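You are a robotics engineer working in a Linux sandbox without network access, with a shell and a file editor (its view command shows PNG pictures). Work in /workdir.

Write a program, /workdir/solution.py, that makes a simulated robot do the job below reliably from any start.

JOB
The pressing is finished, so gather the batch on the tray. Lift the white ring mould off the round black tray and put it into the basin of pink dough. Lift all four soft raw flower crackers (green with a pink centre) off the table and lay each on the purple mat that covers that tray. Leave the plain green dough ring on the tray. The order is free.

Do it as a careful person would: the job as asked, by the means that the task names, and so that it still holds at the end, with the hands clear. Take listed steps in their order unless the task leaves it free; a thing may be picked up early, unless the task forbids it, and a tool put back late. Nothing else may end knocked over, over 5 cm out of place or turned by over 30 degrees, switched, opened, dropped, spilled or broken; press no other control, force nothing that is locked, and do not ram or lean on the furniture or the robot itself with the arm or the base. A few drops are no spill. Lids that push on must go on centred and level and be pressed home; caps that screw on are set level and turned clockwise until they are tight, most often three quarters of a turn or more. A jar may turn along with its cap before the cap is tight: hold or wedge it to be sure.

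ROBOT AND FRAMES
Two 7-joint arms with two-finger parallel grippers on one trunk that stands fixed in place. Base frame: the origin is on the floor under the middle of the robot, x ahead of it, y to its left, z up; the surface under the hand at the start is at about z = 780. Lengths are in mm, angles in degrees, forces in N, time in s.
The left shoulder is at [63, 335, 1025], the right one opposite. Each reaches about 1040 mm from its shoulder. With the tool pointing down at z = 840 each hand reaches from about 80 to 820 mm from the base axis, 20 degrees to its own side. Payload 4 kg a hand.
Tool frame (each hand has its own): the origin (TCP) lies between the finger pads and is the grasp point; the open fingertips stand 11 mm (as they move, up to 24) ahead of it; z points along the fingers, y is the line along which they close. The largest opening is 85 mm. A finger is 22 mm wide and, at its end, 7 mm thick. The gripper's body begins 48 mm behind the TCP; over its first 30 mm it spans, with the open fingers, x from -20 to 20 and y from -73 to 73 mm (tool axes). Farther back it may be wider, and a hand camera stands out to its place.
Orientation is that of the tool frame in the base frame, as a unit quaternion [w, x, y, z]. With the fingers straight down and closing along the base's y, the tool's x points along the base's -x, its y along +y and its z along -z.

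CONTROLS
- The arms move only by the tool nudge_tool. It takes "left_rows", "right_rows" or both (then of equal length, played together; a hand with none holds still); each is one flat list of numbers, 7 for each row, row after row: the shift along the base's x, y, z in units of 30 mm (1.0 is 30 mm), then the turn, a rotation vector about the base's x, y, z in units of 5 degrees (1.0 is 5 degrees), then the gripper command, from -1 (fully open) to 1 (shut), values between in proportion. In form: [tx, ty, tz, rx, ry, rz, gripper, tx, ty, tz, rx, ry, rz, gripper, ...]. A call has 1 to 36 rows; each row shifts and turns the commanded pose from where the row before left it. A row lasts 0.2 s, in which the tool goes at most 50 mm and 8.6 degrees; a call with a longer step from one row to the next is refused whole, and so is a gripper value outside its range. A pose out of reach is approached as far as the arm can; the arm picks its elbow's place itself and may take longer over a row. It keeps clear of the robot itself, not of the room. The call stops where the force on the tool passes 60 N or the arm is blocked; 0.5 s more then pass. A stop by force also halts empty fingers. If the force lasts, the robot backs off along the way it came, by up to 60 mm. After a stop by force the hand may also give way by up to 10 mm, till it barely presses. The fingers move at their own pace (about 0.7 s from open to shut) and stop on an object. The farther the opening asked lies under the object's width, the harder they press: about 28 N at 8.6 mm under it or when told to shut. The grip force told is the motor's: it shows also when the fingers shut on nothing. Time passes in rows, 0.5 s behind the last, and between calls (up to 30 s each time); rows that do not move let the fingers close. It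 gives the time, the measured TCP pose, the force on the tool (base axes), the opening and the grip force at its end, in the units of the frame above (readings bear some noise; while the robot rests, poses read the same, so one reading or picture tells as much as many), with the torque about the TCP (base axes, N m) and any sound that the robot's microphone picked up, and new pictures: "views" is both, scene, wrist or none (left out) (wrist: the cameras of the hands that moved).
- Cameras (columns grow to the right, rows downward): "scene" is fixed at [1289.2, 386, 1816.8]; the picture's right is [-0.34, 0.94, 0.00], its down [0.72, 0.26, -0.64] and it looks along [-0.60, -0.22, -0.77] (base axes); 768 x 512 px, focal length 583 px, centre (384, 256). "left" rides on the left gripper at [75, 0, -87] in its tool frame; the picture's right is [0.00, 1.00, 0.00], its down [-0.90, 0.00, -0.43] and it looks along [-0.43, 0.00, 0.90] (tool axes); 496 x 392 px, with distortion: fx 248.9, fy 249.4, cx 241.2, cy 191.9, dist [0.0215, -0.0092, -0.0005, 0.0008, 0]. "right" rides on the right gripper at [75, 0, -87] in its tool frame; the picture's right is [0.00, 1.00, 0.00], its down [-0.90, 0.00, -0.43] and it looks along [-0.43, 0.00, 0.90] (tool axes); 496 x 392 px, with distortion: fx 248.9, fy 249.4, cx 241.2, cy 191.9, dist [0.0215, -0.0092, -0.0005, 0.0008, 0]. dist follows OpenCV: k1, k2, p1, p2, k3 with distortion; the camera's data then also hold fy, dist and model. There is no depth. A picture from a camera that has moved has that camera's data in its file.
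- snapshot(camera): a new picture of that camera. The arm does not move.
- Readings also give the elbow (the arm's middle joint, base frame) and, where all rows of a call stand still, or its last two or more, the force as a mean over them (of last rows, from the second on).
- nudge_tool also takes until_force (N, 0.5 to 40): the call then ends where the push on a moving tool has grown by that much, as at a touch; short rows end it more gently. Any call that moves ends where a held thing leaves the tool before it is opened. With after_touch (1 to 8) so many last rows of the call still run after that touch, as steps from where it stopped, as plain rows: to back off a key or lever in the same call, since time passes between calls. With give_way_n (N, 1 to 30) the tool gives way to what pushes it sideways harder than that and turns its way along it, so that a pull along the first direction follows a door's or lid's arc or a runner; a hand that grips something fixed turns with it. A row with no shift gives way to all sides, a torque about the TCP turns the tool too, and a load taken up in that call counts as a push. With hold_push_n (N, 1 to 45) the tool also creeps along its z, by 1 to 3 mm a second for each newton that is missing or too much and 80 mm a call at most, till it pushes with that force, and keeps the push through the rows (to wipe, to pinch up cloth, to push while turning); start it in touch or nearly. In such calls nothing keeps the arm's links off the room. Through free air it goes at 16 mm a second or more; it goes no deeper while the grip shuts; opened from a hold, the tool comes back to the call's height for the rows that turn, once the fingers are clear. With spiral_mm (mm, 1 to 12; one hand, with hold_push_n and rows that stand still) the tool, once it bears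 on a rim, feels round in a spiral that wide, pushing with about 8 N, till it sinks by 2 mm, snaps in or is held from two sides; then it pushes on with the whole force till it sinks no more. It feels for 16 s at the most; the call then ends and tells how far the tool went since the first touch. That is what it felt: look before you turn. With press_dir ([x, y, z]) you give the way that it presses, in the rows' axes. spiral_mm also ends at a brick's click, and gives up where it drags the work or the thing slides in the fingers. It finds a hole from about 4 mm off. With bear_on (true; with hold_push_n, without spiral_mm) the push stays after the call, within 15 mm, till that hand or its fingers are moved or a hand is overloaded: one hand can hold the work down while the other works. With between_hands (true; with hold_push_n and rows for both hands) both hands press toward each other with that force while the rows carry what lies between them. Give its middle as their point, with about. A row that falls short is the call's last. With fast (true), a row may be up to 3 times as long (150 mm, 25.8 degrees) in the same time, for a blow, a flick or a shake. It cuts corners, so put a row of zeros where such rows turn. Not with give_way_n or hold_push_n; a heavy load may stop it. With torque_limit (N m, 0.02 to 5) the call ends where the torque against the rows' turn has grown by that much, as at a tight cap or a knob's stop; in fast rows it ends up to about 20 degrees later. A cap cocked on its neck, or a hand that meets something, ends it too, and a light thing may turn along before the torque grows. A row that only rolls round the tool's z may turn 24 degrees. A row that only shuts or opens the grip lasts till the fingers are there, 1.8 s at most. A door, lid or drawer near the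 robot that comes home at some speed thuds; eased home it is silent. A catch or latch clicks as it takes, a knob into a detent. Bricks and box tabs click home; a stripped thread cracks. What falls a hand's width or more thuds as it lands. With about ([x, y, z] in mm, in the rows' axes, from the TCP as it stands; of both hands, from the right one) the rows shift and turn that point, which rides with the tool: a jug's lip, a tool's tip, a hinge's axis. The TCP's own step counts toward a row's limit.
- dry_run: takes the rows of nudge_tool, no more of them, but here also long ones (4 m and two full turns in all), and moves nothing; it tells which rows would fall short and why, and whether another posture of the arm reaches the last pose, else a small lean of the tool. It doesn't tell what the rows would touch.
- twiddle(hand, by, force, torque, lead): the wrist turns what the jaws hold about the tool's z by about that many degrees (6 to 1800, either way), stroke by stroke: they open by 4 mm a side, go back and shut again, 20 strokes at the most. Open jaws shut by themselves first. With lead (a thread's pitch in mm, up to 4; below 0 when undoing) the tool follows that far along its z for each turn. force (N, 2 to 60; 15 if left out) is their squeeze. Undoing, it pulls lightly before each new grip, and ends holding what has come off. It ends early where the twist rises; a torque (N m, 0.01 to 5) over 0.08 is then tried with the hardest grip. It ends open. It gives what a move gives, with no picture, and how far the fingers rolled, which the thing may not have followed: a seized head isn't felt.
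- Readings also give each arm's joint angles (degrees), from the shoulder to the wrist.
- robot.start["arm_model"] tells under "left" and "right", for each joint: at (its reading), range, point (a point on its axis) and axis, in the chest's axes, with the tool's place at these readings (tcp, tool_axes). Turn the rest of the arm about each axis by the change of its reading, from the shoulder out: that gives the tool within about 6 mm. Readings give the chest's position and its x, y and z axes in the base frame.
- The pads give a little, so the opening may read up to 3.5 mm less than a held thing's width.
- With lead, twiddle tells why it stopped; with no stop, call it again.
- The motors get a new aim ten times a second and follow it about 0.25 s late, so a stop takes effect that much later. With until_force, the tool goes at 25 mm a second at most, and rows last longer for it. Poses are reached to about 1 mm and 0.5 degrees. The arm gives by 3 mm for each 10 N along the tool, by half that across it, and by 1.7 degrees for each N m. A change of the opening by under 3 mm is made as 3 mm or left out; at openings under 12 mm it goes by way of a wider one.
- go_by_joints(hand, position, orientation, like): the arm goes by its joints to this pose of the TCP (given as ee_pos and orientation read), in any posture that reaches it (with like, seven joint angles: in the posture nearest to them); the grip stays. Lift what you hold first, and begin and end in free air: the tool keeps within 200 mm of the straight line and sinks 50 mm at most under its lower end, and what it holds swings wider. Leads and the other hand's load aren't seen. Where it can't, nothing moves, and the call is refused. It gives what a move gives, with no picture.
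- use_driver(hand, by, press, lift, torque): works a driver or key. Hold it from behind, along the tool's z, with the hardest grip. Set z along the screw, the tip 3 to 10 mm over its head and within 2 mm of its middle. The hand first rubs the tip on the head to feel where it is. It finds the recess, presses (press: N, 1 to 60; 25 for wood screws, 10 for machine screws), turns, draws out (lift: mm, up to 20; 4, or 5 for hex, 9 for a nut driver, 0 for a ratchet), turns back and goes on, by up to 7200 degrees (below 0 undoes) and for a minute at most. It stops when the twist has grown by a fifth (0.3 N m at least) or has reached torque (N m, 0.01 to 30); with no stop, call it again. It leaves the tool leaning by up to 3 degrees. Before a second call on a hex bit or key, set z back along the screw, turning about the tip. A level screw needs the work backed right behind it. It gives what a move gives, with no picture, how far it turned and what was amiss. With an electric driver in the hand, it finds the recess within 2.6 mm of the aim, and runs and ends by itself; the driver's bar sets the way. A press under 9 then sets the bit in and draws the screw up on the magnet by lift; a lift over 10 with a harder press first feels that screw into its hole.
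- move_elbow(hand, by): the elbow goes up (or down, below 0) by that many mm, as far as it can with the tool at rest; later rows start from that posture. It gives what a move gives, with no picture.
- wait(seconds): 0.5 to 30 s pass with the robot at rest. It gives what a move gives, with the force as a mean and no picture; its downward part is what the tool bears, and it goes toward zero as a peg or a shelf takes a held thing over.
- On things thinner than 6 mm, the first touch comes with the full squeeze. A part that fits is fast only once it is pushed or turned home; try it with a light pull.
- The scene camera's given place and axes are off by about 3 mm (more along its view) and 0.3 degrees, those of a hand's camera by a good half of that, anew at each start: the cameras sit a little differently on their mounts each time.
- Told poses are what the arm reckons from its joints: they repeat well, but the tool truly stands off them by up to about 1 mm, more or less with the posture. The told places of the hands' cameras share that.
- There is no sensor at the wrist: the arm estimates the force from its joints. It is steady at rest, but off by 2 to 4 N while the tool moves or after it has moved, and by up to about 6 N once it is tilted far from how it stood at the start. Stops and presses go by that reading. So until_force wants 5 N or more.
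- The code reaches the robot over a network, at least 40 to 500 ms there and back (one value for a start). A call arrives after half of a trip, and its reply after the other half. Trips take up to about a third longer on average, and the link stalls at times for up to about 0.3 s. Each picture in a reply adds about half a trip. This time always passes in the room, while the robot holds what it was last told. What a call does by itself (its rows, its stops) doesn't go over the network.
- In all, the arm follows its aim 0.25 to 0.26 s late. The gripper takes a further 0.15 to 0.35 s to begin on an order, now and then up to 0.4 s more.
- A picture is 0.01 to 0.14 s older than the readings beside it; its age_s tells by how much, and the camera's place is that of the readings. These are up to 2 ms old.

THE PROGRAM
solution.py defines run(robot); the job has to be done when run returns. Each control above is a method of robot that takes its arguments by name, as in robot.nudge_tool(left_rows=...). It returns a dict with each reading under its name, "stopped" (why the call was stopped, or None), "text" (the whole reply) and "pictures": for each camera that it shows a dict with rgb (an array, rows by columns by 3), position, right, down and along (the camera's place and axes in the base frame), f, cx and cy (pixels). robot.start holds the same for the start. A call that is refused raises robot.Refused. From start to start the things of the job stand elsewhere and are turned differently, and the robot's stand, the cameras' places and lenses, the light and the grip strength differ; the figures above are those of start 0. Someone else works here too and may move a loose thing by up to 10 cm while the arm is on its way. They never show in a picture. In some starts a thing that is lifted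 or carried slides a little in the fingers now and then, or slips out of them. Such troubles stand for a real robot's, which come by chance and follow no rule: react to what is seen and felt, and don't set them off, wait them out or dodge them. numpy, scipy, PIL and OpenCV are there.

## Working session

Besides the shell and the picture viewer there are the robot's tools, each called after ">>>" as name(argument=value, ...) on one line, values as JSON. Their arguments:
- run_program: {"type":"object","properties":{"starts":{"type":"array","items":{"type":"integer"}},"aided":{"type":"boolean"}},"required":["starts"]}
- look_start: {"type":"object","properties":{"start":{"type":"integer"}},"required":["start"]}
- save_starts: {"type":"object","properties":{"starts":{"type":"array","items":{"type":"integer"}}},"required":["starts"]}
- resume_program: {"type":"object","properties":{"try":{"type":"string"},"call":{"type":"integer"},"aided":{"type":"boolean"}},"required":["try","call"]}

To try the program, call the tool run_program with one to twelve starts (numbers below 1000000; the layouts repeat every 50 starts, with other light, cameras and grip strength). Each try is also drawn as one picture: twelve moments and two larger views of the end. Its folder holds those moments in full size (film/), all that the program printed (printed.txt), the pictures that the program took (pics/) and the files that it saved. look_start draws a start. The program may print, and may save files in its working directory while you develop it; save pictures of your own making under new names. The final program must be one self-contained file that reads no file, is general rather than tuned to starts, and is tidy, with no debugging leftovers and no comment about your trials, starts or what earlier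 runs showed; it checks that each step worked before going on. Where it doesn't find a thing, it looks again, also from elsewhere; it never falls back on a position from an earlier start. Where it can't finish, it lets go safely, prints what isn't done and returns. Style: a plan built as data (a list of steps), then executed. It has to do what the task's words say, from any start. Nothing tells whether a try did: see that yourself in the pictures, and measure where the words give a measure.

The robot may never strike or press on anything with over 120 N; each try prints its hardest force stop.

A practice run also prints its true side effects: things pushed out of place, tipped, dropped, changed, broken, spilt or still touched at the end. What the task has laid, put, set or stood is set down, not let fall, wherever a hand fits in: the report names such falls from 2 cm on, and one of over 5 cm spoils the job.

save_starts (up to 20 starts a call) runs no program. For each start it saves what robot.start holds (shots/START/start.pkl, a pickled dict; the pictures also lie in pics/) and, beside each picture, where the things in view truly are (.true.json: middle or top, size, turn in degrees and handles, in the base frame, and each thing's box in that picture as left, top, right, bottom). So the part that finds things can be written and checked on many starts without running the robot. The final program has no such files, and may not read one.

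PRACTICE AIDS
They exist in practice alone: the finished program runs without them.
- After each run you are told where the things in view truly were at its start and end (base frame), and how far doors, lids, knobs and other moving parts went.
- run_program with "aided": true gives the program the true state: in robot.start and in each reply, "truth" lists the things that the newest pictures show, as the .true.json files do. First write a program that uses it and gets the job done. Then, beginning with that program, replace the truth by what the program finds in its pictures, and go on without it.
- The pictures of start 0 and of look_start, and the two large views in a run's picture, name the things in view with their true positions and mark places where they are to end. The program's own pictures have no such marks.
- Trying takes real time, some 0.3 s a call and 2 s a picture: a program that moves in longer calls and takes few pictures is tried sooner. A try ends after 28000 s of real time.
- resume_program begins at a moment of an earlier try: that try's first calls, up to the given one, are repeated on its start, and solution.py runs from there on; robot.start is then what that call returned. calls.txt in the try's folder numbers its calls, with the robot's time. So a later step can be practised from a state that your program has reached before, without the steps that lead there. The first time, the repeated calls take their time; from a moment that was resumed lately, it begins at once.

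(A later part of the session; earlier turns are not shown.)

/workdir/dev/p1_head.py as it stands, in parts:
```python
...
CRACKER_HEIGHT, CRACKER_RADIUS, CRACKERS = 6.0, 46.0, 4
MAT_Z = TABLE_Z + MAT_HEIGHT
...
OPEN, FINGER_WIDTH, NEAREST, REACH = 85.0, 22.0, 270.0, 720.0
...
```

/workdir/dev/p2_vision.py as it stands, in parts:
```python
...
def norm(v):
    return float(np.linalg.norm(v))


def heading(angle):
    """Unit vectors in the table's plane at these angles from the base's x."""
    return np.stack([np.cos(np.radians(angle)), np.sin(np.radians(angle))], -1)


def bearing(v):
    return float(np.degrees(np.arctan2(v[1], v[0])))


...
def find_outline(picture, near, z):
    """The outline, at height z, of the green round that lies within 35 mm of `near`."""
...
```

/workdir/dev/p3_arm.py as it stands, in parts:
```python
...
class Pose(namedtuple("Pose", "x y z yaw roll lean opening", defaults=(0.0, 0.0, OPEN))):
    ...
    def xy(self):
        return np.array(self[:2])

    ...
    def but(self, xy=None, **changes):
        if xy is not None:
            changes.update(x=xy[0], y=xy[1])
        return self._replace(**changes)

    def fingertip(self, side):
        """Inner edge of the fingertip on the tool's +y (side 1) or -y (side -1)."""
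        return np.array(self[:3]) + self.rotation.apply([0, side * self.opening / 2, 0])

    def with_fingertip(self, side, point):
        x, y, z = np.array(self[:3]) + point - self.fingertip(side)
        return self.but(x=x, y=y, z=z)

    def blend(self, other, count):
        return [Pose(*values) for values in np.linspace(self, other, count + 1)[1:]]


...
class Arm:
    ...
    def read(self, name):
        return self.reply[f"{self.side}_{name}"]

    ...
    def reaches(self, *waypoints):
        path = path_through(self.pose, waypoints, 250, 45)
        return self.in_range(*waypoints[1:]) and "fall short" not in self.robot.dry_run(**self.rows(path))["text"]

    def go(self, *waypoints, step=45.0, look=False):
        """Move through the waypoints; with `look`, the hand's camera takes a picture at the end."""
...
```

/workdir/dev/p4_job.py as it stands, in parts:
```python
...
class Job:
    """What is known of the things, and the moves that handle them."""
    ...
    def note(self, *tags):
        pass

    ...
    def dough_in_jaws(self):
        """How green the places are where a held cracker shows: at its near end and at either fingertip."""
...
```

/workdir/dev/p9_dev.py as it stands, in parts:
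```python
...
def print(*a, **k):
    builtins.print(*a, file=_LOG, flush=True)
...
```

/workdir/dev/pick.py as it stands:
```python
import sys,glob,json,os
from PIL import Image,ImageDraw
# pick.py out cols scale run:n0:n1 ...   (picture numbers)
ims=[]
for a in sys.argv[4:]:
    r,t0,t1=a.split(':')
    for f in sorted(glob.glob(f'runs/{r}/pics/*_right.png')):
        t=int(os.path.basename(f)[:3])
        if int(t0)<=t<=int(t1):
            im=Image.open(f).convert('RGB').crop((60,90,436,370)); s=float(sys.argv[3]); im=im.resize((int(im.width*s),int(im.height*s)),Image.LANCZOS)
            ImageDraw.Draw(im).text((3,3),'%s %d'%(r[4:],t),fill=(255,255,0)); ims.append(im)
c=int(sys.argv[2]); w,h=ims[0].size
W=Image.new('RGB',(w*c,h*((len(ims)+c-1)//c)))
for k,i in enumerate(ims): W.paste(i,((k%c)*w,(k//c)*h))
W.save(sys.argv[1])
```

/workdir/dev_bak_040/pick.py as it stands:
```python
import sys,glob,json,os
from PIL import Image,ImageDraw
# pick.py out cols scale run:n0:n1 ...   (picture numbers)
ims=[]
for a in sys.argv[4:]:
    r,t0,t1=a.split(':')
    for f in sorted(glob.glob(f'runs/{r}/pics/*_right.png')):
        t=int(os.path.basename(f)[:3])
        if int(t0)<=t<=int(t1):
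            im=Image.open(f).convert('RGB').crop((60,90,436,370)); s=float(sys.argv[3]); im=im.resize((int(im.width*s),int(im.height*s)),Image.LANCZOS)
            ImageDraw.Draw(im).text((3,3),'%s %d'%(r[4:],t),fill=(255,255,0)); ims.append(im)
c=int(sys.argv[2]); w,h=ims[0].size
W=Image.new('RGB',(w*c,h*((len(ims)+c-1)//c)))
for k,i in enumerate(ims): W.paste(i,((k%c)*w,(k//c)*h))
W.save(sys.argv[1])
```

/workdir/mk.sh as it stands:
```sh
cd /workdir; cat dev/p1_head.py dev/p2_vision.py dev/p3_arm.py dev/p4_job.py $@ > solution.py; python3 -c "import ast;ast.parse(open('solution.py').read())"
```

>>> resume_program(try="036_start209", call=64, aided=true)

```text
start 209: the program ran to its end; ended at 170 s after 11 calls; force stops 0; side effects: raw is still touched; picture: runs/041_start209/film.png
truly, at the start (base frame, mm): ring mould middle [399.0, -71.0, 842.0], turned 134.0 degrees; pink dough basin middle [783.0, 450.0, 863.0], turned -90.0 degrees; raw flower cracker middle [352.0, -335.0, 784.0]; round tray top top [449.0, 8.0, 832.0], turned -90.0 degrees; raw flower cracker middle [361.0, -449.0, 784.0]; raw flower cracker middle [485.0, -306.0, 785.0]; raw flower cracker middle [500.0, -449.0, 784.0]; green dough ring middle [436.0, 142.0, 839.0]; net mat middle [441.0, 3.0, 835.0], its own corners [[300.0, 143.0, 835.0], [304.0, -135.0, 835.0], [563.0, -150.0, 835.0], [579.0, 142.0, 835.0]], 100% lying open; net mat middle [448.0, 8.0, 834.0], its own corners [[318.0, 157.0, 834.0], [297.0, -124.0, 834.0], [578.0, -142.0, 834.0], [583.0, 154.0, 834.0]], 100% lying open; net mat middle [453.0, 12.0, 833.0], its own corners [[311.0, 158.0, 833.0], [320.0, -143.0, 833.0], [595.0, -134.0, 833.0], [585.0, 166.0, 833.0]], 100% lying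 open; round footed tray middle [449.0, 8.0, 806.0], turned -90.0 degrees; pink dough plunger middle [392.0, 409.0, 815.0], turned 16.0 degrees
truly, at the end (base frame, mm): ring mould middle [848.0, 493.0, 793.0], turned 133.0 degrees; pink dough basin middle [783.0, 450.0, 863.0], turned -90.0 degrees; raw flower cracker middle [485.0, 49.0, 847.0]; round tray top top [449.0, 8.0, 832.0], turned -90.0 degrees; raw flower cracker middle [361.0, -449.0, 784.0]; raw flower cracker middle [357.0, 47.0, 841.0]; raw flower cracker middle [500.0, -449.0, 784.0]; net mat middle [448.0, 10.0, 833.0], its own corners [[305.0, 155.0, 833.0], [316.0, -147.0, 833.0], [591.0, -135.0, 833.0], [579.0, 165.0, 833.0]], 100% lying open; net mat middle [443.0, 6.0, 834.0], its own corners [[313.0, 154.0, 834.0], [292.0, -127.0, 834.0], [575.0, -143.0, 834.0], [577.0, 153.0, 834.0]], 100% lying open; round footed tray middle [449.0, 8.0, 806.0], turned -90.0 degrees; net mat middle [436.0, 1.0, 835.0], its own corners [[295.0, 139.0, 835.0], [300.0, -139.0, 835.0], [560.0, -152.0, 835.0], [574.0, 141.0, 835.0]], 100% lying open; green dough ring middle [431.0, 140.0, 839.0]; green dough paddle middle [366.0, 626.0, 932.0], turned 121.0 degrees; pink dough plunger middle [392.0, 409.0, 815.0], turned 16.0 degrees; pink dough press middle [388.0, 423.0, 813.0], turned 16.0 degrees; packing strap offcut middle [562.0, 336.0, 780.0], its own corners [[465.0, 319.0, 780.0], [459.0, 302.0, 780.0], [664.0, 355.0, 780.0], [660.0, 369.0, 780.0]], 100% lying open
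```

>>> resume_program(try="036_start214", call=110, aided=true)

```text
start 214: the program ran to its end; ended at 263 s after 6 calls; force stops 0; side effects: raw is still touched; picture: runs/042_start214/film.png
truly, at the start (base frame, mm): ring mould middle [447.0, -8.0, 842.0], turned -64.0 degrees; pink dough basin middle [734.0, 450.0, 863.0], turned -90.0 degrees; raw flower cracker middle [302.0, -335.0, 784.0]; round tray top top [399.0, 8.0, 832.0], turned -90.0 degrees; raw flower cracker middle [311.0, -449.0, 784.0]; raw flower cracker middle [435.0, -306.0, 785.0]; raw flower cracker middle [450.0, -449.0, 784.0]; net mat middle [390.0, 3.0, 835.0], its own corners [[250.0, 143.0, 835.0], [252.0, -135.0, 835.0], [512.0, -151.0, 835.0], [529.0, 142.0, 835.0]], 100% lying open; net mat middle [398.0, 8.0, 834.0], its own corners [[268.0, 157.0, 834.0], [246.0, -124.0, 834.0], [528.0, -142.0, 834.0], [533.0, 154.0, 834.0]], 100% lying open; green dough ring middle [386.0, 142.0, 839.0]; net mat middle [403.0, 12.0, 833.0], its own corners [[261.0, 158.0, 833.0], [270.0, -144.0, 833.0], [545.0, -134.0, 833.0], [535.0, 166.0, 833.0]], 100% lying open; round footed tray middle [399.0, 8.0, 806.0], turned -90.0 degrees; pink dough plunger middle [342.0, 409.0, 815.0], turned 16.0 degrees
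truly, at the end (base frame, mm): ring mould middle [794.0, 494.0, 793.0], turned -65.0 degrees; pink dough basin middle [734.0, 450.0, 863.0], turned -90.0 degrees; raw flower cracker middle [359.0, -108.0, 851.0]; round tray top top [399.0, 8.0, 832.0], turned -90.0 degrees; raw flower cracker middle [467.0, -64.0, 840.0]; raw flower cracker middle [321.0, 35.0, 841.0]; raw flower cracker middle [477.0, 42.0, 841.0]; net mat middle [399.0, -9.0, 835.0], its own corners [[253.0, 124.0, 835.0], [268.0, -154.0, 835.0], [529.0, -156.0, 835.0], [531.0, 137.0, 835.0]], 100% lying open; net mat middle [407.0, -3.0, 834.0], its own corners [[270.0, 139.0, 834.0], [262.0, -143.0, 834.0], [545.0, -146.0, 834.0], [534.0, 150.0, 834.0]], 100% lying open; net mat middle [412.0, 1.0, 833.0], its own corners [[262.0, 140.0, 833.0], [287.0, -161.0, 833.0], [562.0, -137.0, 833.0], [535.0, 162.0, 833.0]], 100% lying open; round footed tray middle [399.0, 8.0, 806.0], turned -90.0 degrees; green dough ring middle [388.0, 130.0, 839.0]; green dough paddle middle [316.0, 626.0, 932.0], turned 121.0 degrees; pink dough plunger middle [342.0, 409.0, 815.0], turned 16.0 degrees; pink dough press middle [338.0, 422.0, 813.0], turned 16.0 degrees; pink dough paddle middle [603.0, 437.0, 893.0], turned 30.0 degrees
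```

>>> resume_program(try="036_start103", call=64, aided=true)

```text
start 103: the program ran to its end; ended at 130 s after 6 calls; force stops 0; side effects: raw is still touched; picture: runs/043_start103/film.png
truly, at the start (base frame, mm): ring mould middle [394.0, -36.0, 842.0], turned -111.0 degrees; pink dough basin middle [783.0, 500.0, 863.0], turned -90.0 degrees; raw flower cracker middle [352.0, -285.0, 784.0]; round tray top top [449.0, 58.0, 832.0], turned -90.0 degrees; raw flower cracker middle [361.0, -399.0, 784.0]; raw flower cracker middle [485.0, -256.0, 785.0]; raw flower cracker middle [500.0, -399.0, 784.0]; net mat middle [439.0, 53.0, 835.0], its own corners [[300.0, 193.0, 835.0], [302.0, -85.0, 835.0], [560.0, -101.0, 835.0], [579.0, 191.0, 835.0]], 100% lying open; net mat middle [448.0, 58.0, 834.0], its own corners [[318.0, 207.0, 834.0], [296.0, -74.0, 834.0], [578.0, -92.0, 834.0], [583.0, 204.0, 834.0]], 100% lying open; net mat middle [453.0, 62.0, 833.0], its own corners [[311.0, 208.0, 833.0], [320.0, -94.0, 833.0], [595.0, -84.0, 833.0], [585.0, 216.0, 833.0]], 100% lying open; round footed tray middle [449.0, 58.0, 806.0], turned -90.0 degrees; green dough ring middle [436.0, 192.0, 839.0]
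truly, at the end (base frame, mm): ring mould middle [848.0, 543.0, 793.0], turned -108.0 degrees; pink dough basin middle [783.0, 500.0, 863.0], turned -90.0 degrees; raw flower cracker middle [527.0, 73.0, 867.0]; round tray top top [449.0, 58.0, 832.0], turned -90.0 degrees; raw flower cracker middle [361.0, -399.0, 784.0]; raw flower cracker middle [371.0, 94.0, 841.0]; raw flower cracker middle [500.0, -399.0, 784.0]; net mat middle [458.0, 51.0, 833.0], its own corners [[323.0, 205.0, 833.0], [317.0, -97.0, 833.0], [592.0, -103.0, 833.0], [598.0, 198.0, 833.0]], 100% lying open; net mat middle [453.0, 47.0, 834.0], its own corners [[331.0, 203.0, 834.0], [295.0, -77.0, 834.0], [575.0, -110.0, 834.0], [595.0, 186.0, 834.0]], 100% lying open; round footed tray middle [449.0, 58.0, 806.0], turned -90.0 degrees; net mat middle [444.0, 42.0, 835.0], its own corners [[312.0, 190.0, 835.0], [299.0, -88.0, 835.0], [557.0, -118.0, 835.0], [591.0, 173.0, 835.0]], 100% lying open; green dough ring middle [448.0, 181.0, 839.0]; pink dough plunger middle [392.0, 459.0, 815.0], turned 16.0 degrees; pink dough press middle [388.0, 473.0, 813.0], turned 16.0 degrees; green dough paddle middle [366.0, 676.0, 932.0], turned 121.0 degrees; packing strap offcut middle [562.0, 386.0, 780.0], its own corners [[465.0, 369.0, 780.0], [459.0, 352.0, 780.0], [664.0, 405.0, 780.0], [660.0, 419.0, 780.0]], 100% lying open
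```

```bash
cd /workdir; for d in runs/04[123]_*; do echo $d; grep -v jaws $d/log.txt; done
```

```text
runs/041_start209
  start    t 150 {-1: np.float64(0.0), 1: np.float64(1.0)} ; w 85.1 gf 0.0 Fz 0.0 tipz 838.5 | z 841 top 849 rel 2.5 d -7 5 r 9
  wipe     t 150 9.29 1 True ; w 85.1 gf 0.0 Fz 0.0 tipz 838.5 | z 841 top 849 rel 2.5 d -7 5 r 9
  touch    t 154 2.23 ; w 85.1 gf 0.0 Fz 0.7 tipz 859.5 | z 840 top 849 rel -19.5 d -7 1 r 9
  wiped    t 156 [2.7, 0.3, -0.3] ; w 85.1 gf 0.0 Fz -0.3 tipz 859.6 | z 840 top 849 rel -19.6 d -7 -1 r 25
  up       t 158  ; w 85.1 gf 0.1 Fz -1.5 tipz 882.0 | z 848 top 865 rel -34.0 d -6 3 r 29
  lvl      t 160 {-1: np.float64(0.0), 1: np.float64(1.0)} ; w 85.1 gf 0.0 Fz 0.3 tipz 860.7 | z 847 top 864 rel -13.7 d -7 8 r 29
  wipe     t 160 9.29 1 True ; w 85.1 gf 0.0 Fz 0.3 tipz 860.7 | z 847 top 864 rel -13.7 d -7 8 r 29
  touch    t 164 1.80 ; w 85.1 gf 0.1 Fz 1.1 tipz 859.0 | z 840 top 849 rel -19.0 d -7 0 r 27
  wiped    t 166 [2.9, -0.7, -0.4] ; w 85.1 gf 0.1 Fz -0.4 tipz 859.3 | z 840 top 849 rel -19.3 d 1 -6 r 39
  up       t 168  ; w 85.1 gf 0.1 Fz -2.5 tipz 882.2 | z 847 top 862 rel -35.2 d 4 -3 r 42
  lvl      t 170 {-1: np.float64(0.0), 1: np.float64(0.05670103092783505)} ; w 86.1 gf 0.0 Fz 1.2 tipz 860.7 | z 847 top 865 rel -13.7 d 6 -1 r 39
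runs/042_start214
  start    t 252 {-1: np.float64(0.0), 1: np.float64(0.08205128205128205)} ; w 85.2 gf 0.1 Fz -0.4 tipz 838.2 | z 841 top 850 rel 2.8 d 20 9 r 22
  wipe     t 252 7.46 1 True ; w 85.2 gf 0.1 Fz -0.4 tipz 838.2 | z 841 top 850 rel 2.8 d 20 9 r 22
  touch    t 256 0.33 ; w 85.6 gf 0.5 Fz 1.0 tipz 857.6 | z 841 top 850 rel -16.6 d 27 8 r 31
  wiped    t 258 [-3.6, 1.2, 0.5] ; w 85.2 gf 0.1 Fz 0.5 tipz 857.7 | z 841 top 850 rel -16.7 d 29 8 r 44
  up       t 260  ; w 85.2 gf 0.0 Fz -3.1 tipz 881.8 | z 849 top 862 rel -32.8 d 29 10 r 46
  lvl      t 262 {-1: np.float64(0.0), 1: np.float64(0.0)} ; w 86.0 gf 0.1 Fz -1.6 tipz 859.8 | z 850 top 865 rel -9.8 d 30 10 r 44
runs/043_start103
  start    t 122 {-1: np.float64(1.0), 1: np.float64(0.5309278350515464)} ; w 85.5 gf 0.0 Fz 1.4 tipz 838.1 | z 850 top 871 rel 11.9 d 5 12 r 13
  wipe     t 122 3.58 1 True ; w 85.5 gf 0.0 Fz 1.4 tipz 838.1 | z 850 top 871 rel 11.9 d 5 12 r 13
  touch    t 125 2.42 ; w 85.5 gf 0.1 Fz 2.4 tipz 859.7 | z 860 top 884 rel 0.3 d 9 15 r 23
  wiped    t 127 [-0.1, 2.5, 1.3] ; w 85.5 gf 0.2 Fz 1.3 tipz 859.9 | z 860 top 884 rel 0.1 d 9 15 r 41
  up       t 128  ; w 85.2 gf 0.0 Fz -1.7 tipz 882.2 | z 879 top 918 rel -3.2 d 9 9 r 35
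  lvl      t 129 {-1: np.float64(0.24489795918367346), 1: np.float64(0.0)} ; w 85.2 gf 0.0 Fz 1.1 tipz 861.2 | z 867 top 908 rel 5.8 d 8 7 r 27
```

```bash
cd /workdir; ls runs/041_start209/pics runs/042_start214/pics runs/043_start103/pics | grep png | tr '\n' ' '; python3 dev/pick.py v/w1.png 4 1.1 041_start209:0:4 042_start214:0:4 043_start103:0:4
```

```text
088_right.png 089_right.png 093_right.png 094_right.png 095_right.png 099_right.png 100_right.png 101_right.png 141_right.png 143_right.png 146_right.png 147_right.png 148_right.png 083_right.png 084_right.png 087_right.png 089_right.png 090_right.png Traceback (most recent call last):
  File "/workdir/dev/pick.py", line 12, in <module>
    c=int(sys.argv[2]); w,h=ims[0].size
                            ~~~^^^
IndexError: list index out of range
```

View /workdir/v/w1.png

```text
The path /workdir/v/w1.png does not exist. Please provide a valid path.
```

```bash
cd /workdir; python3 dev/pick.py v/w1.png 4 1.1 041_start209:88:95 042_start214:141:148 043_start103:83:90
```

```text
(no output)
```

View /workdir/v/w1.png

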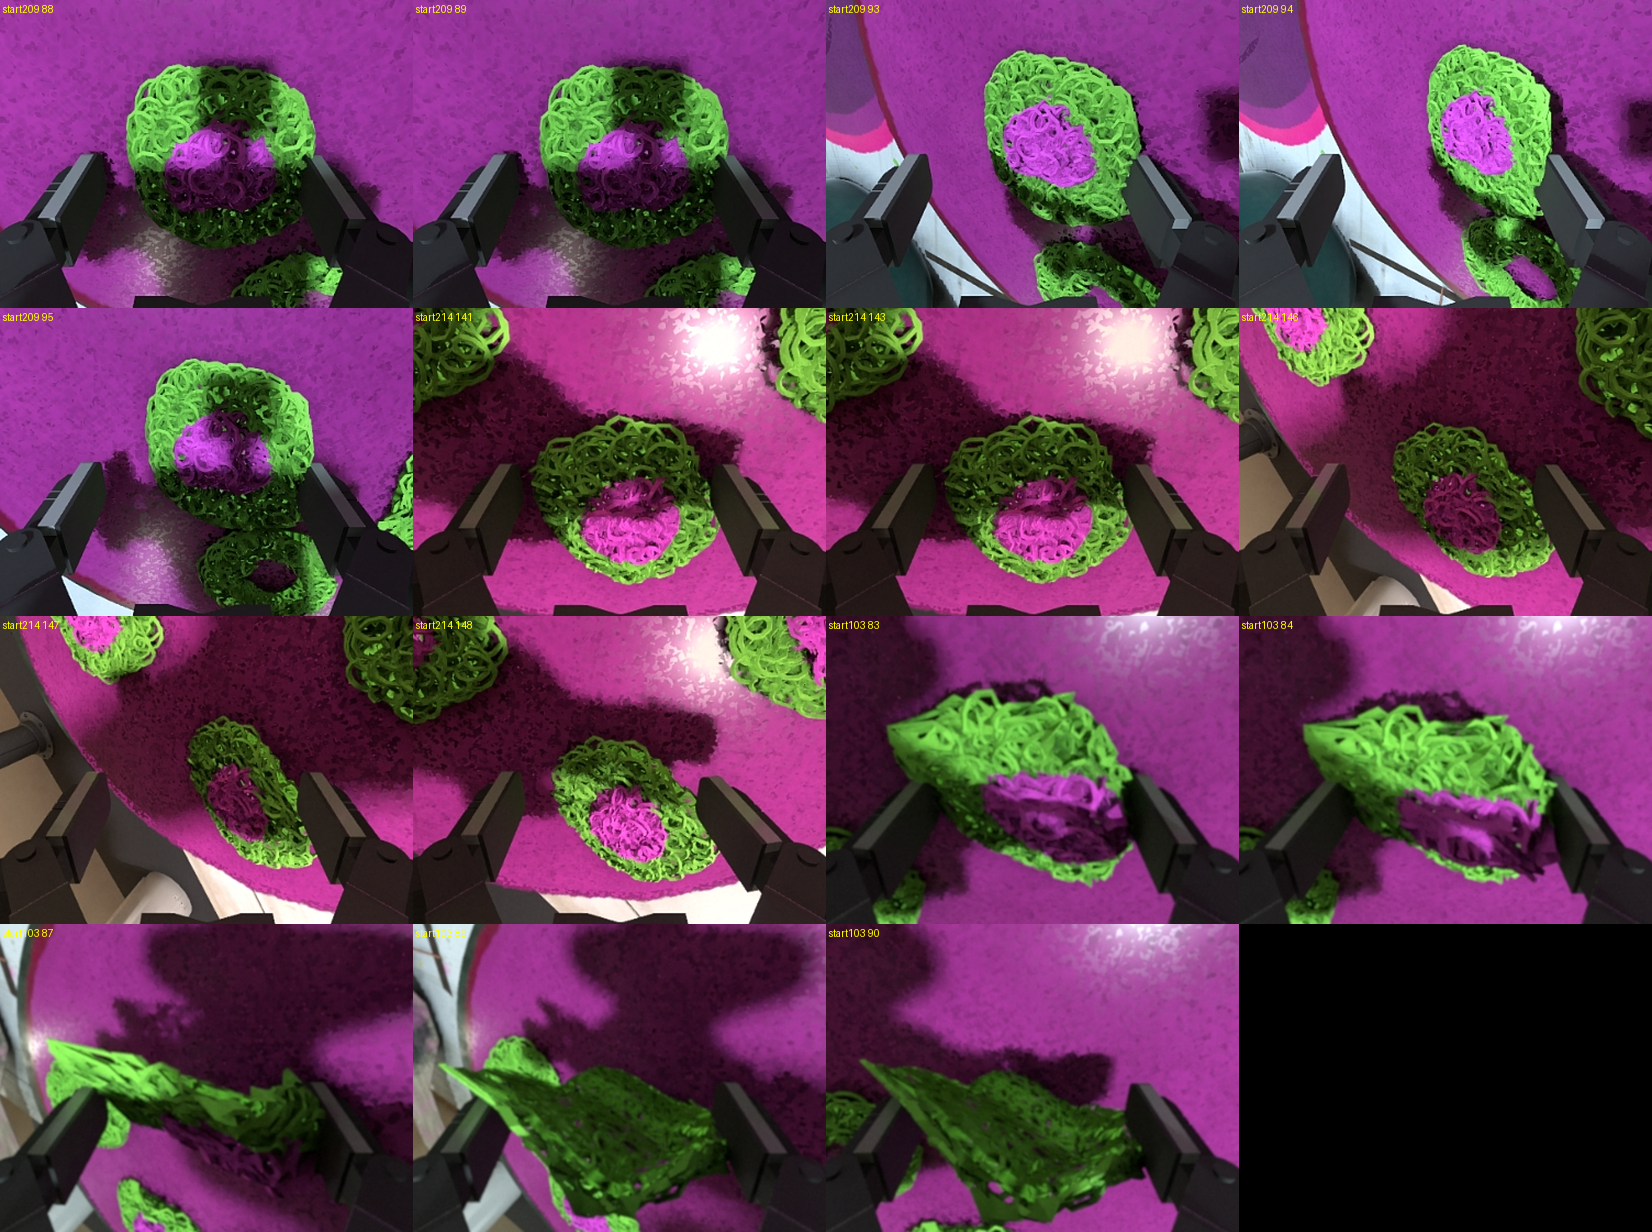

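```bash
cd /workdir; grep -n -A22 "felt" runs/036_start103/log.txt | sed -n 18,50p | cut -c1-150; sed -n 55,68p runs/036_start103/calls.txt | tr '\n' ';'; python3 dev/pick.py v/w1.png 4 1.0 036_start103:72:90
```

```text
32-  jaws     t 116 1.00 1.00 0.95 ; w 56.8 gf 0.3 Fz 0.4 tipz 860.3 | z 854 top 870 rel -6.3 d 5 2 r 84
33-  down     t 119  ; w 57.6 gf 2.2 Fz 5.1 tipz 839.5 | z 843 top 855 rel 3.5 d 5 4 r 84
34-  open     t 121  ; w 85.5 gf 0.1 Fz 1.1 tipz 838.1 | z 846 top 862 rel 7.9 d 4 12 r 83
35-  strip    t 121 -4.97 37.53 ; w 85.5 gf 0.1 Fz 1.1 tipz 838.1 | z 846 top 862 rel 7.9 d 4 12 r 83
36-  pressed  t 126  ; w 36.4 gf 0.6 Fz 0.4 tipz 843.2 | z 857 top 888 rel 13.8 d 9 4 r 89
37-  drawn    t 129  ; w 85.2 gf 0.0 Fz 0.5 tipz 851.6 | z 866 top 893 rel 14.4 d 8 27 r 91
38-  raised   t 132 None ; w 85.2 gf 0.1 Fz -1.3 tipz 884.0 | z 868 top 892 rel -16.0 d 1 20 r 99
39-  strip    t 134 24.93 24.00 ; w 85.2 gf 0.1 Fz 2.6 tipz 842.7 | z 852 top 870 rel 9.3 d -2 20 r 102
40-  pressed  t 140  ; w 22.8 gf 2.3 Fz 3.7 tipz 846.2 | z 846 top 859 rel -0.2 d -4 -7 r 103
41-  drawn    t 143  ; w 85.2 gf 0.1 Fz 2.9 tipz 853.0 | z 841 top 852 rel -12.0 d -5 -32 r 101
42-  raised   t 146 [10.6 10. ] ; w 85.2 gf 0.0 Fz -2.1 tipz 883.9 | z 842 top 854 rel -41.9 d -5 -32 r 101
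43-  strip    t 148 -41.18 24.00 ; w 85.2 gf 0.2 Fz 3.3 tipz 844.6 | z 841 top 852 rel -3.6 d -4 -32 r 101
44-  pressed  t 153  ; w 24.1 gf 0.5 Fz 4.3 tipz 845.1 | z 840 top 848 rel -5.1 d -4 -3 r 101
45-  drawn    t 156  ; w 85.2 gf 0.5 Fz 1.5 tipz 852.7 | z 841 top 850 rel -11.7 d -3 23 r 102
46-  raised   t 159 [13.  22.1] ; w 84.8 gf 0.1 Fz -1.1 tipz 883.6 | z 841 top 851 rel -42.6 d -3 23 r 102
47-  strip    t 161 14.40 28.10 ; w 85.2 gf 0.5 Fz 2.0 tipz 844.0 | z 841 top 850 rel -3.0 d -3 23 r 102
48-  pressed  t 166  ; w 27.9 gf 0.8 Fz 4.7 tipz 844.7 | z 841 top 850 rel -3.7 d -3 -6 r 102
49-  drawn    t 170  ; w 85.2 gf 0.4 Fz 3.1 tipz 853.3 | z 841 top 850 rel -12.3 d -3 -35 r 103
50-  raised   t 173 [6.9 5.8] ; w 85.2 gf 0.3 Fz -2.0 tipz 883.6 | z 841 top 852 rel -42.6 d -3 -36 r 103
--
61:  felt     t 213 1 779.31 True 1.90 90.16 250.00 [-15.2, 43.5, -7.9, 93.5, 4.8, 52.0, 75.9]
62-  level    t 215  ; w 85.5 gf 1.1 Fz 5.9 tipz 779.7 | z 784 top 793 rel 4.3 d 0 2 r 462
63-  jaws     t 218 1.00 0.96 0.93 ; w 58.0 gf 1.2 Fz 5.4 tipz 779.5 | z 787 top 799 rel 7.5 d 1 -0 r 461
64-  jaws     t 220 0.98 0.93 0.96 ; w 57.6 gf 1.1 Fz -2.7 tipz 860.4 | z 868 top 880 rel 7.6 d 1 -0 r 461
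65-  jaws     t 223 1.00 0.98 0.89 ; w 57.6 gf 0.7 Fz -0.3 tipz 859.0 | z 866 top 878 rel 7.0 d 1 -0 r 88
66-  down     t 226  ; w 57.6 gf 0.8 Fz 1.2 tipz 836.7 | z 844 top 856 rel 7.3 d 1 0 r 88
67-  open     t 228  ; w 85.2 gf 0.0 Fz 3.3 tipz 837.0 | z 841 top 851 rel 4.0 d 0 1 r 89
68-  strip    t 228 1.94 40.00 ; w 85.2 gf 0.0 Fz 3.3 tipz 837.0 | z 841 top 851 rel 4.0 d 0 1 r 89
69-  pressed  t 233  ; w 40.0 gf 0.2 Fz 4.9 tipz 846.3 | z 840 top 847 rel -6.3 d 1 -20 r 90
70-  drawn    t 236  ; w 86.1 gf 1.8 Fz 4.1 tipz 853.4 | z 841 top 847 rel -12.4 d 1 -39 r 91
71-  raised   t 238 [1.  6.2] ; w 85.2 gf 0.1 Fz -1.5 tipz 883.1 | z 841 top 848 rel -42.1 d -0 -42 r 90
72-  tray     t 241  [450.  60.] laid 3 on [[-4.0, 124.0], [-92.0, 38.0], [76.0, -48.0], [82.0, 72.0]] | err [1. 2.]
73-  PUSH 6
55 103.9 s nudge_tool;56 104.9 s nudge_tool;57 106.4 s nudge_tool;58 109.0 s nudge_tool;59 109.0 s snapshot;60 111.2 s nudge_tool;61 113.2 s nudge_tool;62 116.4 s nudge_tool;63 118.6 s nudge_tool;64 120.8 s nudge_tool;65 126.1 s nudge_tool;66 126.2 s snapshot;67 129.2 s nudge_tool;68 129.3 s snapshot;
```

View /workdir/v/w1.png

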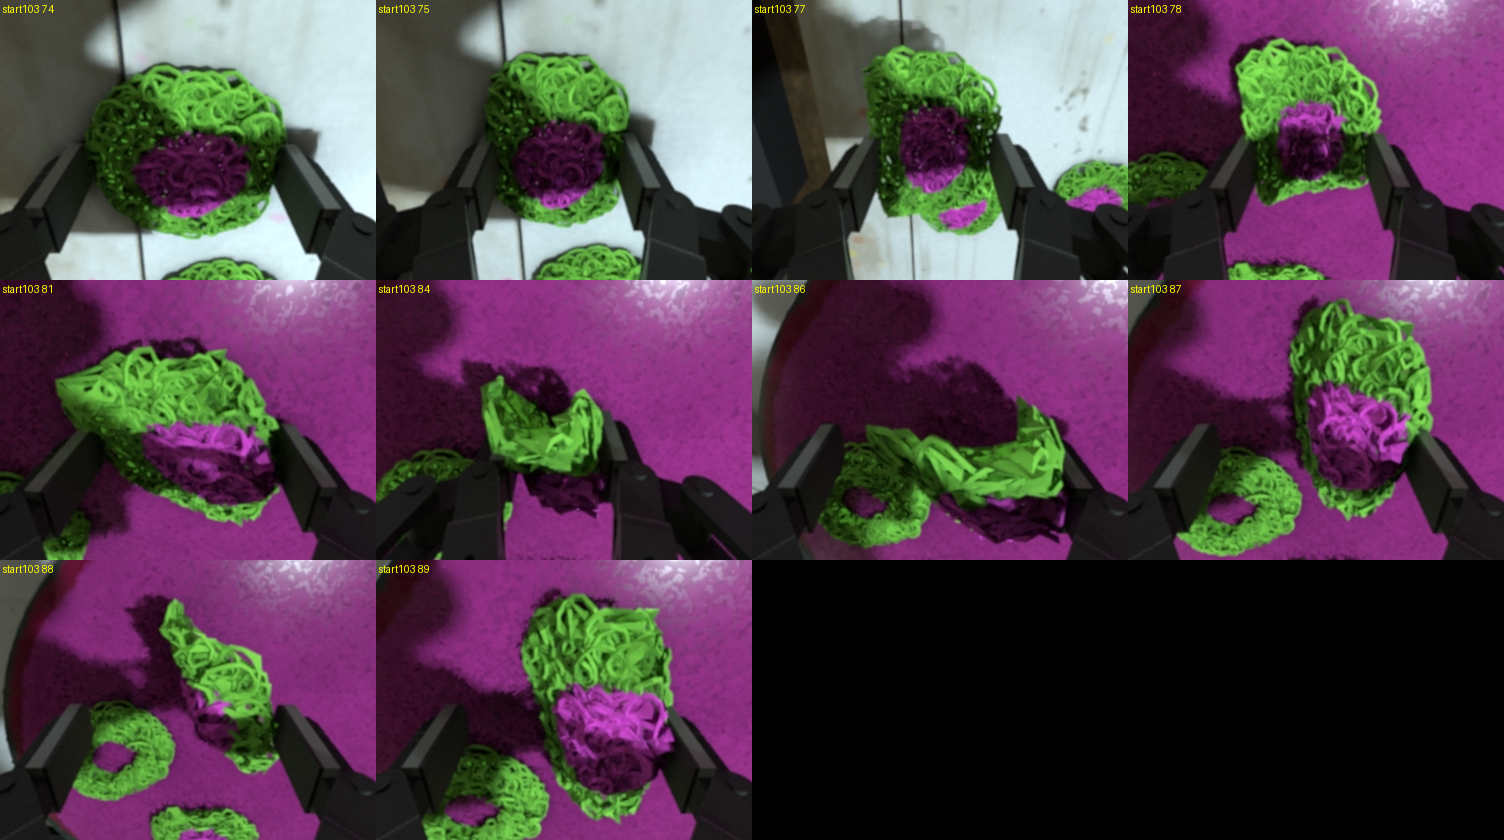

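```bash
cd /workdir; cat > dev/t_sag.py <<'E'
import glob,re,sys
for d in sorted(sum([glob.glob(f'runs/{r}_*') for r in sys.argv[1:]],[])):
    try: L=open(d+'/log.txt').read().splitlines()
    except: continue
    out=[];cur=None
    for l in L:
        w=l.split()
        if l.startswith('  felt'):
            nums=l.split('[')[0].split()
            cur=dict(yaw=float(nums[-1]),side=int(nums[3]),rel=[],n=0,top=None,op=''); out.append(cur)
        elif cur is None: continue
        elif l.startswith('  jaws') and 'rel' in w and not cur['op']: cur['rel'].append(round(float(w[w.index('rel')+1])))
        elif l.startswith('  open') and 'top' in w: cur['op']='o%.0f/%s'%(float(w[w.index('top')+1])-836,w[w.index('d')+2])
        elif l.startswith('  strip'): cur['n']+=1
        elif l.startswith('  raised') and 'top' in w: cur['top']=float(w[w.index('top')+1])-836
    print(d[5:].replace('_start','/').ljust(8),' | '.join('y%.0f%s %s %s n%d %s'%(c['yaw'],'+' if c['side']>0 else '-',str(c['rel']).replace(' ',''),c['op'],c['n'],'' if c['top'] is None else 't%.0f'%c['top']) for c in out))
E
python3 dev/t_sag.py 036 033 029 028 026 025; ls runs | cut -d_ -f1 | uniq -c | tr '\n' ' '
```

```text
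025/15   y260+ [5,4,-16,-75]  n0  | y260+ [5,3,1] o12/3 n1 t11 | y260+ [7,6,-52]  n0  | y130+ [7,6,6] o14/-5 n1 t12 | y250+ [7,5,4] o13/11 n5 t47 | y100+ [7,6,6] o27/-2 n0 
025/17   y260+ [5,3,-75]  n0  | y260+ [8,7,7] o16/9 n2 t19 | y130+ [7,7,-73]  n0  | y260+ [8,-1,1,2] o44/-16 n1 t29 | y270+ [8,4,3] o13/-7 n1 t12 | y230+ []  n0  | y250+ [5,1,-1] o12/-14 n3 t17
025/18   y260+ [11,11,-74]  n0  | y260+ [8,7,7] o24/-0 n1 t13 | y130+ [8,6,-58,-77]  n0  | y160+ [6,-2,-19]  n0  | y250+ [6,-2,-4] o13/12 n1 t11 | y160+ [7,5,5] o31/-5 n1 t29
025/19   y130+ [5,3,-75]  n0  | y210+ [5,-1,-5] o12/-1 n1 t12 | y260+ [5,6,-43,-76]  n0  | y130+ [6,6,5] o18/9 n1 t12 | y270+ [5,-4,-6] o13/-5 n2 t12 | y160+ [8,8,7] o14/1 n1 t12
025/4    y260+ [6,2,-20,-20]  n0  | y260+ [7,7,7] o28/2 n1 t36 | y130+ [6,5,-14,-14]  n0  | y250+ [9,8,9] o14/2 n1 t12 | y270+ [6,0,-3] o12/4 n1 t21
025/6    y260+ [5,1,-46]  n0  | y100+ [5,-1,-3,-3] o32/1 n1 t37 | y130+ []  n0  | y150- [6,2,-13,-74]  n0  | y130+ [5,2,-6,-6] o15/-5 n5  | y260+ [7,6,6,6] o16/-5 n2 t15 | y130+ [6,6,5,5] o16/11 n1 t14 | y130+ []  n0  | y190+ [12,11,10,9] o29/-6 n1 t25 | y240+ [7,5,5,6] o19/13 n0  | y100+ [7,2,0,-1] o18/1 n1 t15
026/15   y260+ [5,2,-45]  n0  | y260+ [7,7,7] o14/11 n1 t12 | y130+ [6,6,-47,-77]  n0  | y260+ [7,8,8] o13/7 n1 t11 | y140+ [7,4,2] o13/-2 n2 t12 | y150- [6,4,3] o11/5 n1 t11
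026/17   y260+ [5,2,-15,-28] o-44/3 n1 t-44 | y100+ [5,4,3] o12/5 n1 t11 | y260+ [7,6,-22,-76]  n0  | y130+ [7,6,6] o14/-5 n1 t12 | y270+ [11,11,11] o12/7 n14 t11 | y100+ [6,6,6] o13/9 n1 t12
026/18   y260+ []  n0  | y130+ [7,5,-74]  n0  | y100+ [6,4,2] o15/5 n1 t14 | y250+ []  n0  | y260- [7,8,-76]  n0  | y130+ [6,6,7] o14/-5 n1 t12 | y220+ [8,8,8] o14/8 n1 t13 | y110- [10,10,10] o16/0 n1 t12
026/19   y260+ [5,1,-15,-28] o-44/10 n1 t-45 | y270+ [4,1,-3] o11/5 n1 t11 | y110+ [4,-6,-75]  n0  | y130+ [6,5,5] o14/-5 n1 t12 | y100+ [8,8,8] o13/5 n1 t12 | y140+ [5,-1,-4] o12/-2 n1 t11
026/4    y260+ [6,2,-11,-25] o-24/-6 n1 t-45 | y100+ [5,4,1] o12/-14 n1 t11 | y100+ [11,12,-72]  n0  | y120+ [9,2,0] o19/-8 n4 t50 | y130+ [6,-8,-9] o13/-3 n1 t12 | y250+ [8,8,9] o14/2 n1 t11 | y230+ []  n0  | y230- [7,2,0] o18/1 n1 t17
029/103  y260+ [5,2,-3] o12/3 n1 t11 | y270+ [7,3,-5] o23/-2 n1 t30 | y260+ [8,7,7] o14/10 n1 t12
033/102  y260+ [5,2,-2] o12/12 n1 t11 | y280+ [12,9,9,8,8] o13/8 n1 t12 | y260+ [6,5,5] o13/0 n1 t12 | y130+ [5,5,6] o14/-5 n1 t12
033/103  y260+ [5,3,-2] o12/3 n1 t11 | y110+ [9,9,9] o15/0 n1 t12 | y100+ [11,12,11] o15/6 n1 t12 | y130+ [6,6,6] o14/-5 n1 t12
033/106  y260+ [5,5,2] o12/12 n1 t11 | y270+ [8,7,7] o13/9 n1 t12 | y260+ [7,6,6] o14/10 n1 t12 | y130+ [6,5,5] o14/-5 n1 t12
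033/116  y260+ [4,0,-5] o12/4 n1 t11 | y260+ [3,3,3] o14/1 n1 t11 | y270+ [4,-3,-6] o13/-0 n1 t11 | y130+ [5,4,4] o14/-4 n1 t12
033/15   y260+ [5,3,-2] o12/-5 n1 t11 | y260+ [6,6,6] o15/2 n2 t12 | y130+ [7,7,7] o15/11 n1 t12 | y270+ [5,-2,-4] o13/-8 n1 t11
033/55   y260+ [5,1,-4] o12/3 n1 t11 | y270+ [5,0,-3] o15/-11 n1 t11 | y260+ [7,7,7] o15/-6 n1 t12 | y130+ [6,6,5] o14/-4 n1 t12
036/102  y130+ [6,4,-3] o12/5 n1 t11 | y270+ [6,-3,-4] o13/0 n1 t11 | y260+ [8,7,6] o14/11 n1 t13 | y130+ [7,6,6] o14/-4 n1 t12
036/103  y130+ [6,4,-1] o12/5 n1 t11 | y270+ [5,-4,-6] o26/12 n6 t16 | y250+ [8,8,7] o15/1 n1 t12 | y130+ [7,5,3] o14/11 n1 t12
036/158  y260+ [9,8,7] o13/-4 n1 t11 | y260+ [8,7,6] o15/-5 n1 t12 | y130+ [5,3,3] o13/12 n1 t12 | y270+ [5,4,3] o13/-5 n1 t11
036/168  y260+ [6,5,4] o13/13 n1 t11 | y270+ [5,5,4] o14/2 n1 t13 | y130+ [6,6,6] o14/-5 n1 t12 | y270+ [5,5,4] o13/-7 n1 t11
036/209  y130+ [10,8,8] o13/3 n1 t11 | y100- [8,8,8] o13/5 n5 t17 | y260+ [8,7,7] o14/9 n1 t12 | y130+ [7,7,6] o14/-5 n1 t12 | y180+ [6,5,5] o23/1 n1 t21
036/211  y260+ [7,3,-3] o12/-4 n1 t11 | y260+ [7,6,6] o14/10 n1 t12 | y130+ [6,4,4] o13/12 n1 t12 | y270+ [6,6,6] o13/7 n1 t12
036/214  y260+ [6,4,1] o12/-5 n1 t11 | y250+ [8,7,6] o14/-8 n1 t13 | y120+ [6,5,5] o14/-4 n1 t12 | y270+ [10,11,11] o14/9 n2 t13
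036/267  y260+ [6,4,-3] o12/0 n1 t11 | y260+ [7,6,6] o15/11 n1 t13 | y270+ [6,-3,-4] o13/0 n1 t11 | y130+ [6,6,6] o14/-5 n1 t12
      1 002       1 003       1 004       1 005       2 006       1 007       2 008       1 009       1 010       4 011       1 012       2 013       1 014       1 015       2 016       4 017       1 018       1 019       6 020       8 021       2 022       6 023       5 024       6 025       5 026       8 027       1 029       6 033       1 034       1 035       8 036       1 037       1 038       1 039       1 040       1 041       1 042       1 043 
```

```bash
cd /workdir; cat > dev/p8_exp.py <<'E'


def run(robot):
    job = Job(robot); arm = job.right
    arm.pose = arm.pose.but(yaw=arm.pose.yaw % 360, opening=OPEN)
    if arm.pose.yaw < 95: arm.pose = arm.pose.but(yaw=arm.pose.yaw + 360)
    job.tray = arm.pose.xy.copy()
    surface = MAT_Z
    def truth():
        T = [t for t in arm.reply["truth"] if t["name"] == "raw flower cracker"]
        return min(T, key=lambda t: norm(np.array(t["centre"]) - np.array(arm.pose[:3])))
    arm.go(arm.pose, look=True); job.note("start", job.dough_in_jaws()[1])
    outline = find_outline(arm.picture, arm.pose.xy, surface + CRACKER_HEIGHT)
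    across = (outline.middle - arm.pose.xy) @ heading(arm.pose.yaw + 90)
    side = 1 if across > 0 else -1
    yaw0 = arm.pose.yaw
    for roll, turn, height, out in MOVES:
        tip = arm.pose.fingertip(side); tip[2] = surface
        away = tip[:2] - np.array(truth()["centre"][:2]); away /= norm(away)
        # yaw at which the jaws' axis lies along `away`
        square = bearing(away * side) - 90; square += 360 * round((yaw0 - square) / 360)
        def at(dz, out=0.0, **k):
            return arm.pose.but(**k).with_fingertip(side, tip + [*(away * out), dz])
        r = -roll * side
        if not arm.reaches(at(height, roll=r, yaw=square + turn)):
            job.note("noreach", turn); continue
        job.note("move", across, side, square, turn)
        arm.go(*[p.with_fingertip(side, tip + [0, 0, height]) for p in arm.pose.blend(at(height, roll=r), 5)], step=8)
        arm.go(*[p.with_fingertip(side, tip + [0, 0, height]) for p in arm.pose.blend(at(height, roll=r, yaw=square + turn), 16)], step=12, look=True)
        job.note("turned")
        arm.go(at(height, out), step=3, look=True); job.note("wiped")
        arm.go(at(25, out), step=6, look=True); job.note("up")
        if truth()["centre"][2] < 843: break
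E
cat > dev/p8_cfg.py <<'E'
MOVES = [(20, 75, 3.5, 25), (20, -75, 3.5, 25), (20, 75, 3.5, 25), (20, -75, 3.5, 25)]
E
sh mk.sh dev/p9_dev.py dev/p8_cfg.py dev/p8_exp.py
```

```text
(no output)
```

>>> resume_program(try="036_start209", call=64, aided=true)

```text
start 209: the program ran to its end; ended at 200 s after 21 calls; force stops 0; side effects: raw is still touched; picture: runs/044_start209/film.png
truly, at the start (base frame, mm): ring mould middle [399.0, -71.0, 842.0], turned 134.0 degrees; pink dough basin middle [783.0, 450.0, 863.0], turned -90.0 degrees; raw flower cracker middle [352.0, -335.0, 784.0]; round tray top top [449.0, 8.0, 832.0], turned -90.0 degrees; raw flower cracker middle [361.0, -449.0, 784.0]; raw flower cracker middle [485.0, -306.0, 785.0]; raw flower cracker middle [500.0, -449.0, 784.0]; green dough ring middle [436.0, 142.0, 839.0]; net mat middle [441.0, 3.0, 835.0], its own corners [[300.0, 143.0, 835.0], [304.0, -135.0, 835.0], [563.0, -150.0, 835.0], [579.0, 142.0, 835.0]], 100% lying open; net mat middle [448.0, 8.0, 834.0], its own corners [[318.0, 157.0, 834.0], [297.0, -124.0, 834.0], [578.0, -142.0, 834.0], [583.0, 154.0, 834.0]], 100% lying open; net mat middle [453.0, 12.0, 833.0], its own corners [[311.0, 158.0, 833.0], [320.0, -143.0, 833.0], [595.0, -134.0, 833.0], [585.0, 166.0, 833.0]], 100% lying open; round footed tray middle [449.0, 8.0, 806.0], turned -90.0 degrees; pink dough plunger middle [392.0, 409.0, 815.0], turned 16.0 degrees
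truly, at the end (base frame, mm): ring mould middle [848.0, 493.0, 793.0], turned 133.0 degrees; pink dough basin middle [783.0, 450.0, 863.0], turned -90.0 degrees; raw flower cracker middle [467.0, -20.0, 857.0]; round tray top top [449.0, 8.0, 832.0], turned -90.0 degrees; raw flower cracker middle [361.0, -449.0, 784.0]; raw flower cracker middle [361.0, 46.0, 841.0]; raw flower cracker middle [500.0, -449.0, 784.0]; net mat middle [441.0, 1.0, 835.0], its own corners [[300.0, 140.0, 835.0], [305.0, -138.0, 835.0], [565.0, -151.0, 835.0], [579.0, 142.0, 835.0]], 100% lying open; net mat middle [448.0, 6.0, 834.0], its own corners [[318.0, 155.0, 834.0], [297.0, -127.0, 834.0], [579.0, -143.0, 834.0], [582.0, 153.0, 834.0]], 100% lying open; net mat middle [453.0, 11.0, 833.0], its own corners [[310.0, 156.0, 833.0], [321.0, -146.0, 833.0], [596.0, -135.0, 833.0], [584.0, 166.0, 833.0]], 100% lying open; round footed tray middle [449.0, 8.0, 806.0], turned -90.0 degrees; green dough ring middle [429.0, 141.0, 839.0]; green dough paddle middle [366.0, 626.0, 932.0], turned 121.0 degrees; pink dough plunger middle [392.0, 409.0, 815.0], turned 16.0 degrees; pink dough press middle [388.0, 423.0, 813.0], turned 16.0 degrees; pink dough paddle middle [653.0, 437.0, 893.0], turned 30.0 degrees
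```

>>> resume_program(try="036_start214", call=110, aided=true)

```text
start 214: the program ran to its end; ended at 314 s after 22 calls; force stops 0; side effects: none; picture: runs/045_start214/film.png
truly, at the start (base frame, mm): ring mould middle [447.0, -8.0, 842.0], turned -64.0 degrees; pink dough basin middle [734.0, 450.0, 863.0], turned -90.0 degrees; raw flower cracker middle [302.0, -335.0, 784.0]; round tray top top [399.0, 8.0, 832.0], turned -90.0 degrees; raw flower cracker middle [311.0, -449.0, 784.0]; raw flower cracker middle [435.0, -306.0, 785.0]; raw flower cracker middle [450.0, -449.0, 784.0]; net mat middle [390.0, 3.0, 835.0], its own corners [[250.0, 143.0, 835.0], [252.0, -135.0, 835.0], [512.0, -151.0, 835.0], [529.0, 142.0, 835.0]], 100% lying open; net mat middle [398.0, 8.0, 834.0], its own corners [[268.0, 157.0, 834.0], [246.0, -124.0, 834.0], [528.0, -142.0, 834.0], [533.0, 154.0, 834.0]], 100% lying open; green dough ring middle [386.0, 142.0, 839.0]; net mat middle [403.0, 12.0, 833.0], its own corners [[261.0, 158.0, 833.0], [270.0, -144.0, 833.0], [545.0, -134.0, 833.0], [535.0, 166.0, 833.0]], 100% lying open; round footed tray middle [399.0, 8.0, 806.0], turned -90.0 degrees; pink dough plunger middle [342.0, 409.0, 815.0], turned 16.0 degrees
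truly, at the end (base frame, mm): ring mould middle [794.0, 494.0, 793.0], turned -65.0 degrees; pink dough basin middle [734.0, 450.0, 863.0], turned -90.0 degrees; raw flower cracker middle [422.0, -4.0, 847.0]; round tray top top [399.0, 8.0, 832.0], turned -90.0 degrees; raw flower cracker middle [455.0, -32.0, 840.0]; raw flower cracker middle [316.0, 48.0, 841.0]; raw flower cracker middle [472.0, 44.0, 841.0]; net mat middle [391.0, -1.0, 835.0], its own corners [[254.0, 142.0, 835.0], [250.0, -136.0, 835.0], [511.0, -157.0, 835.0], [533.0, 136.0, 835.0]], 100% lying open; net mat middle [399.0, 4.0, 834.0], its own corners [[272.0, 155.0, 834.0], [245.0, -126.0, 834.0], [527.0, -148.0, 834.0], [536.0, 148.0, 834.0]], 100% lying open; net mat middle [404.0, 8.0, 833.0], its own corners [[264.0, 157.0, 833.0], [269.0, -145.0, 833.0], [544.0, -141.0, 833.0], [539.0, 160.0, 833.0]], 100% lying open; round footed tray middle [399.0, 8.0, 806.0], turned -90.0 degrees; green dough ring middle [390.0, 138.0, 839.0]; green dough paddle middle [316.0, 626.0, 932.0], turned 121.0 degrees; pink dough plunger middle [342.0, 409.0, 815.0], turned 16.0 degrees; pink dough press middle [338.0, 422.0, 813.0], turned 16.0 degrees; pink dough paddle middle [603.0, 437.0, 893.0], turned 30.0 degrees
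```

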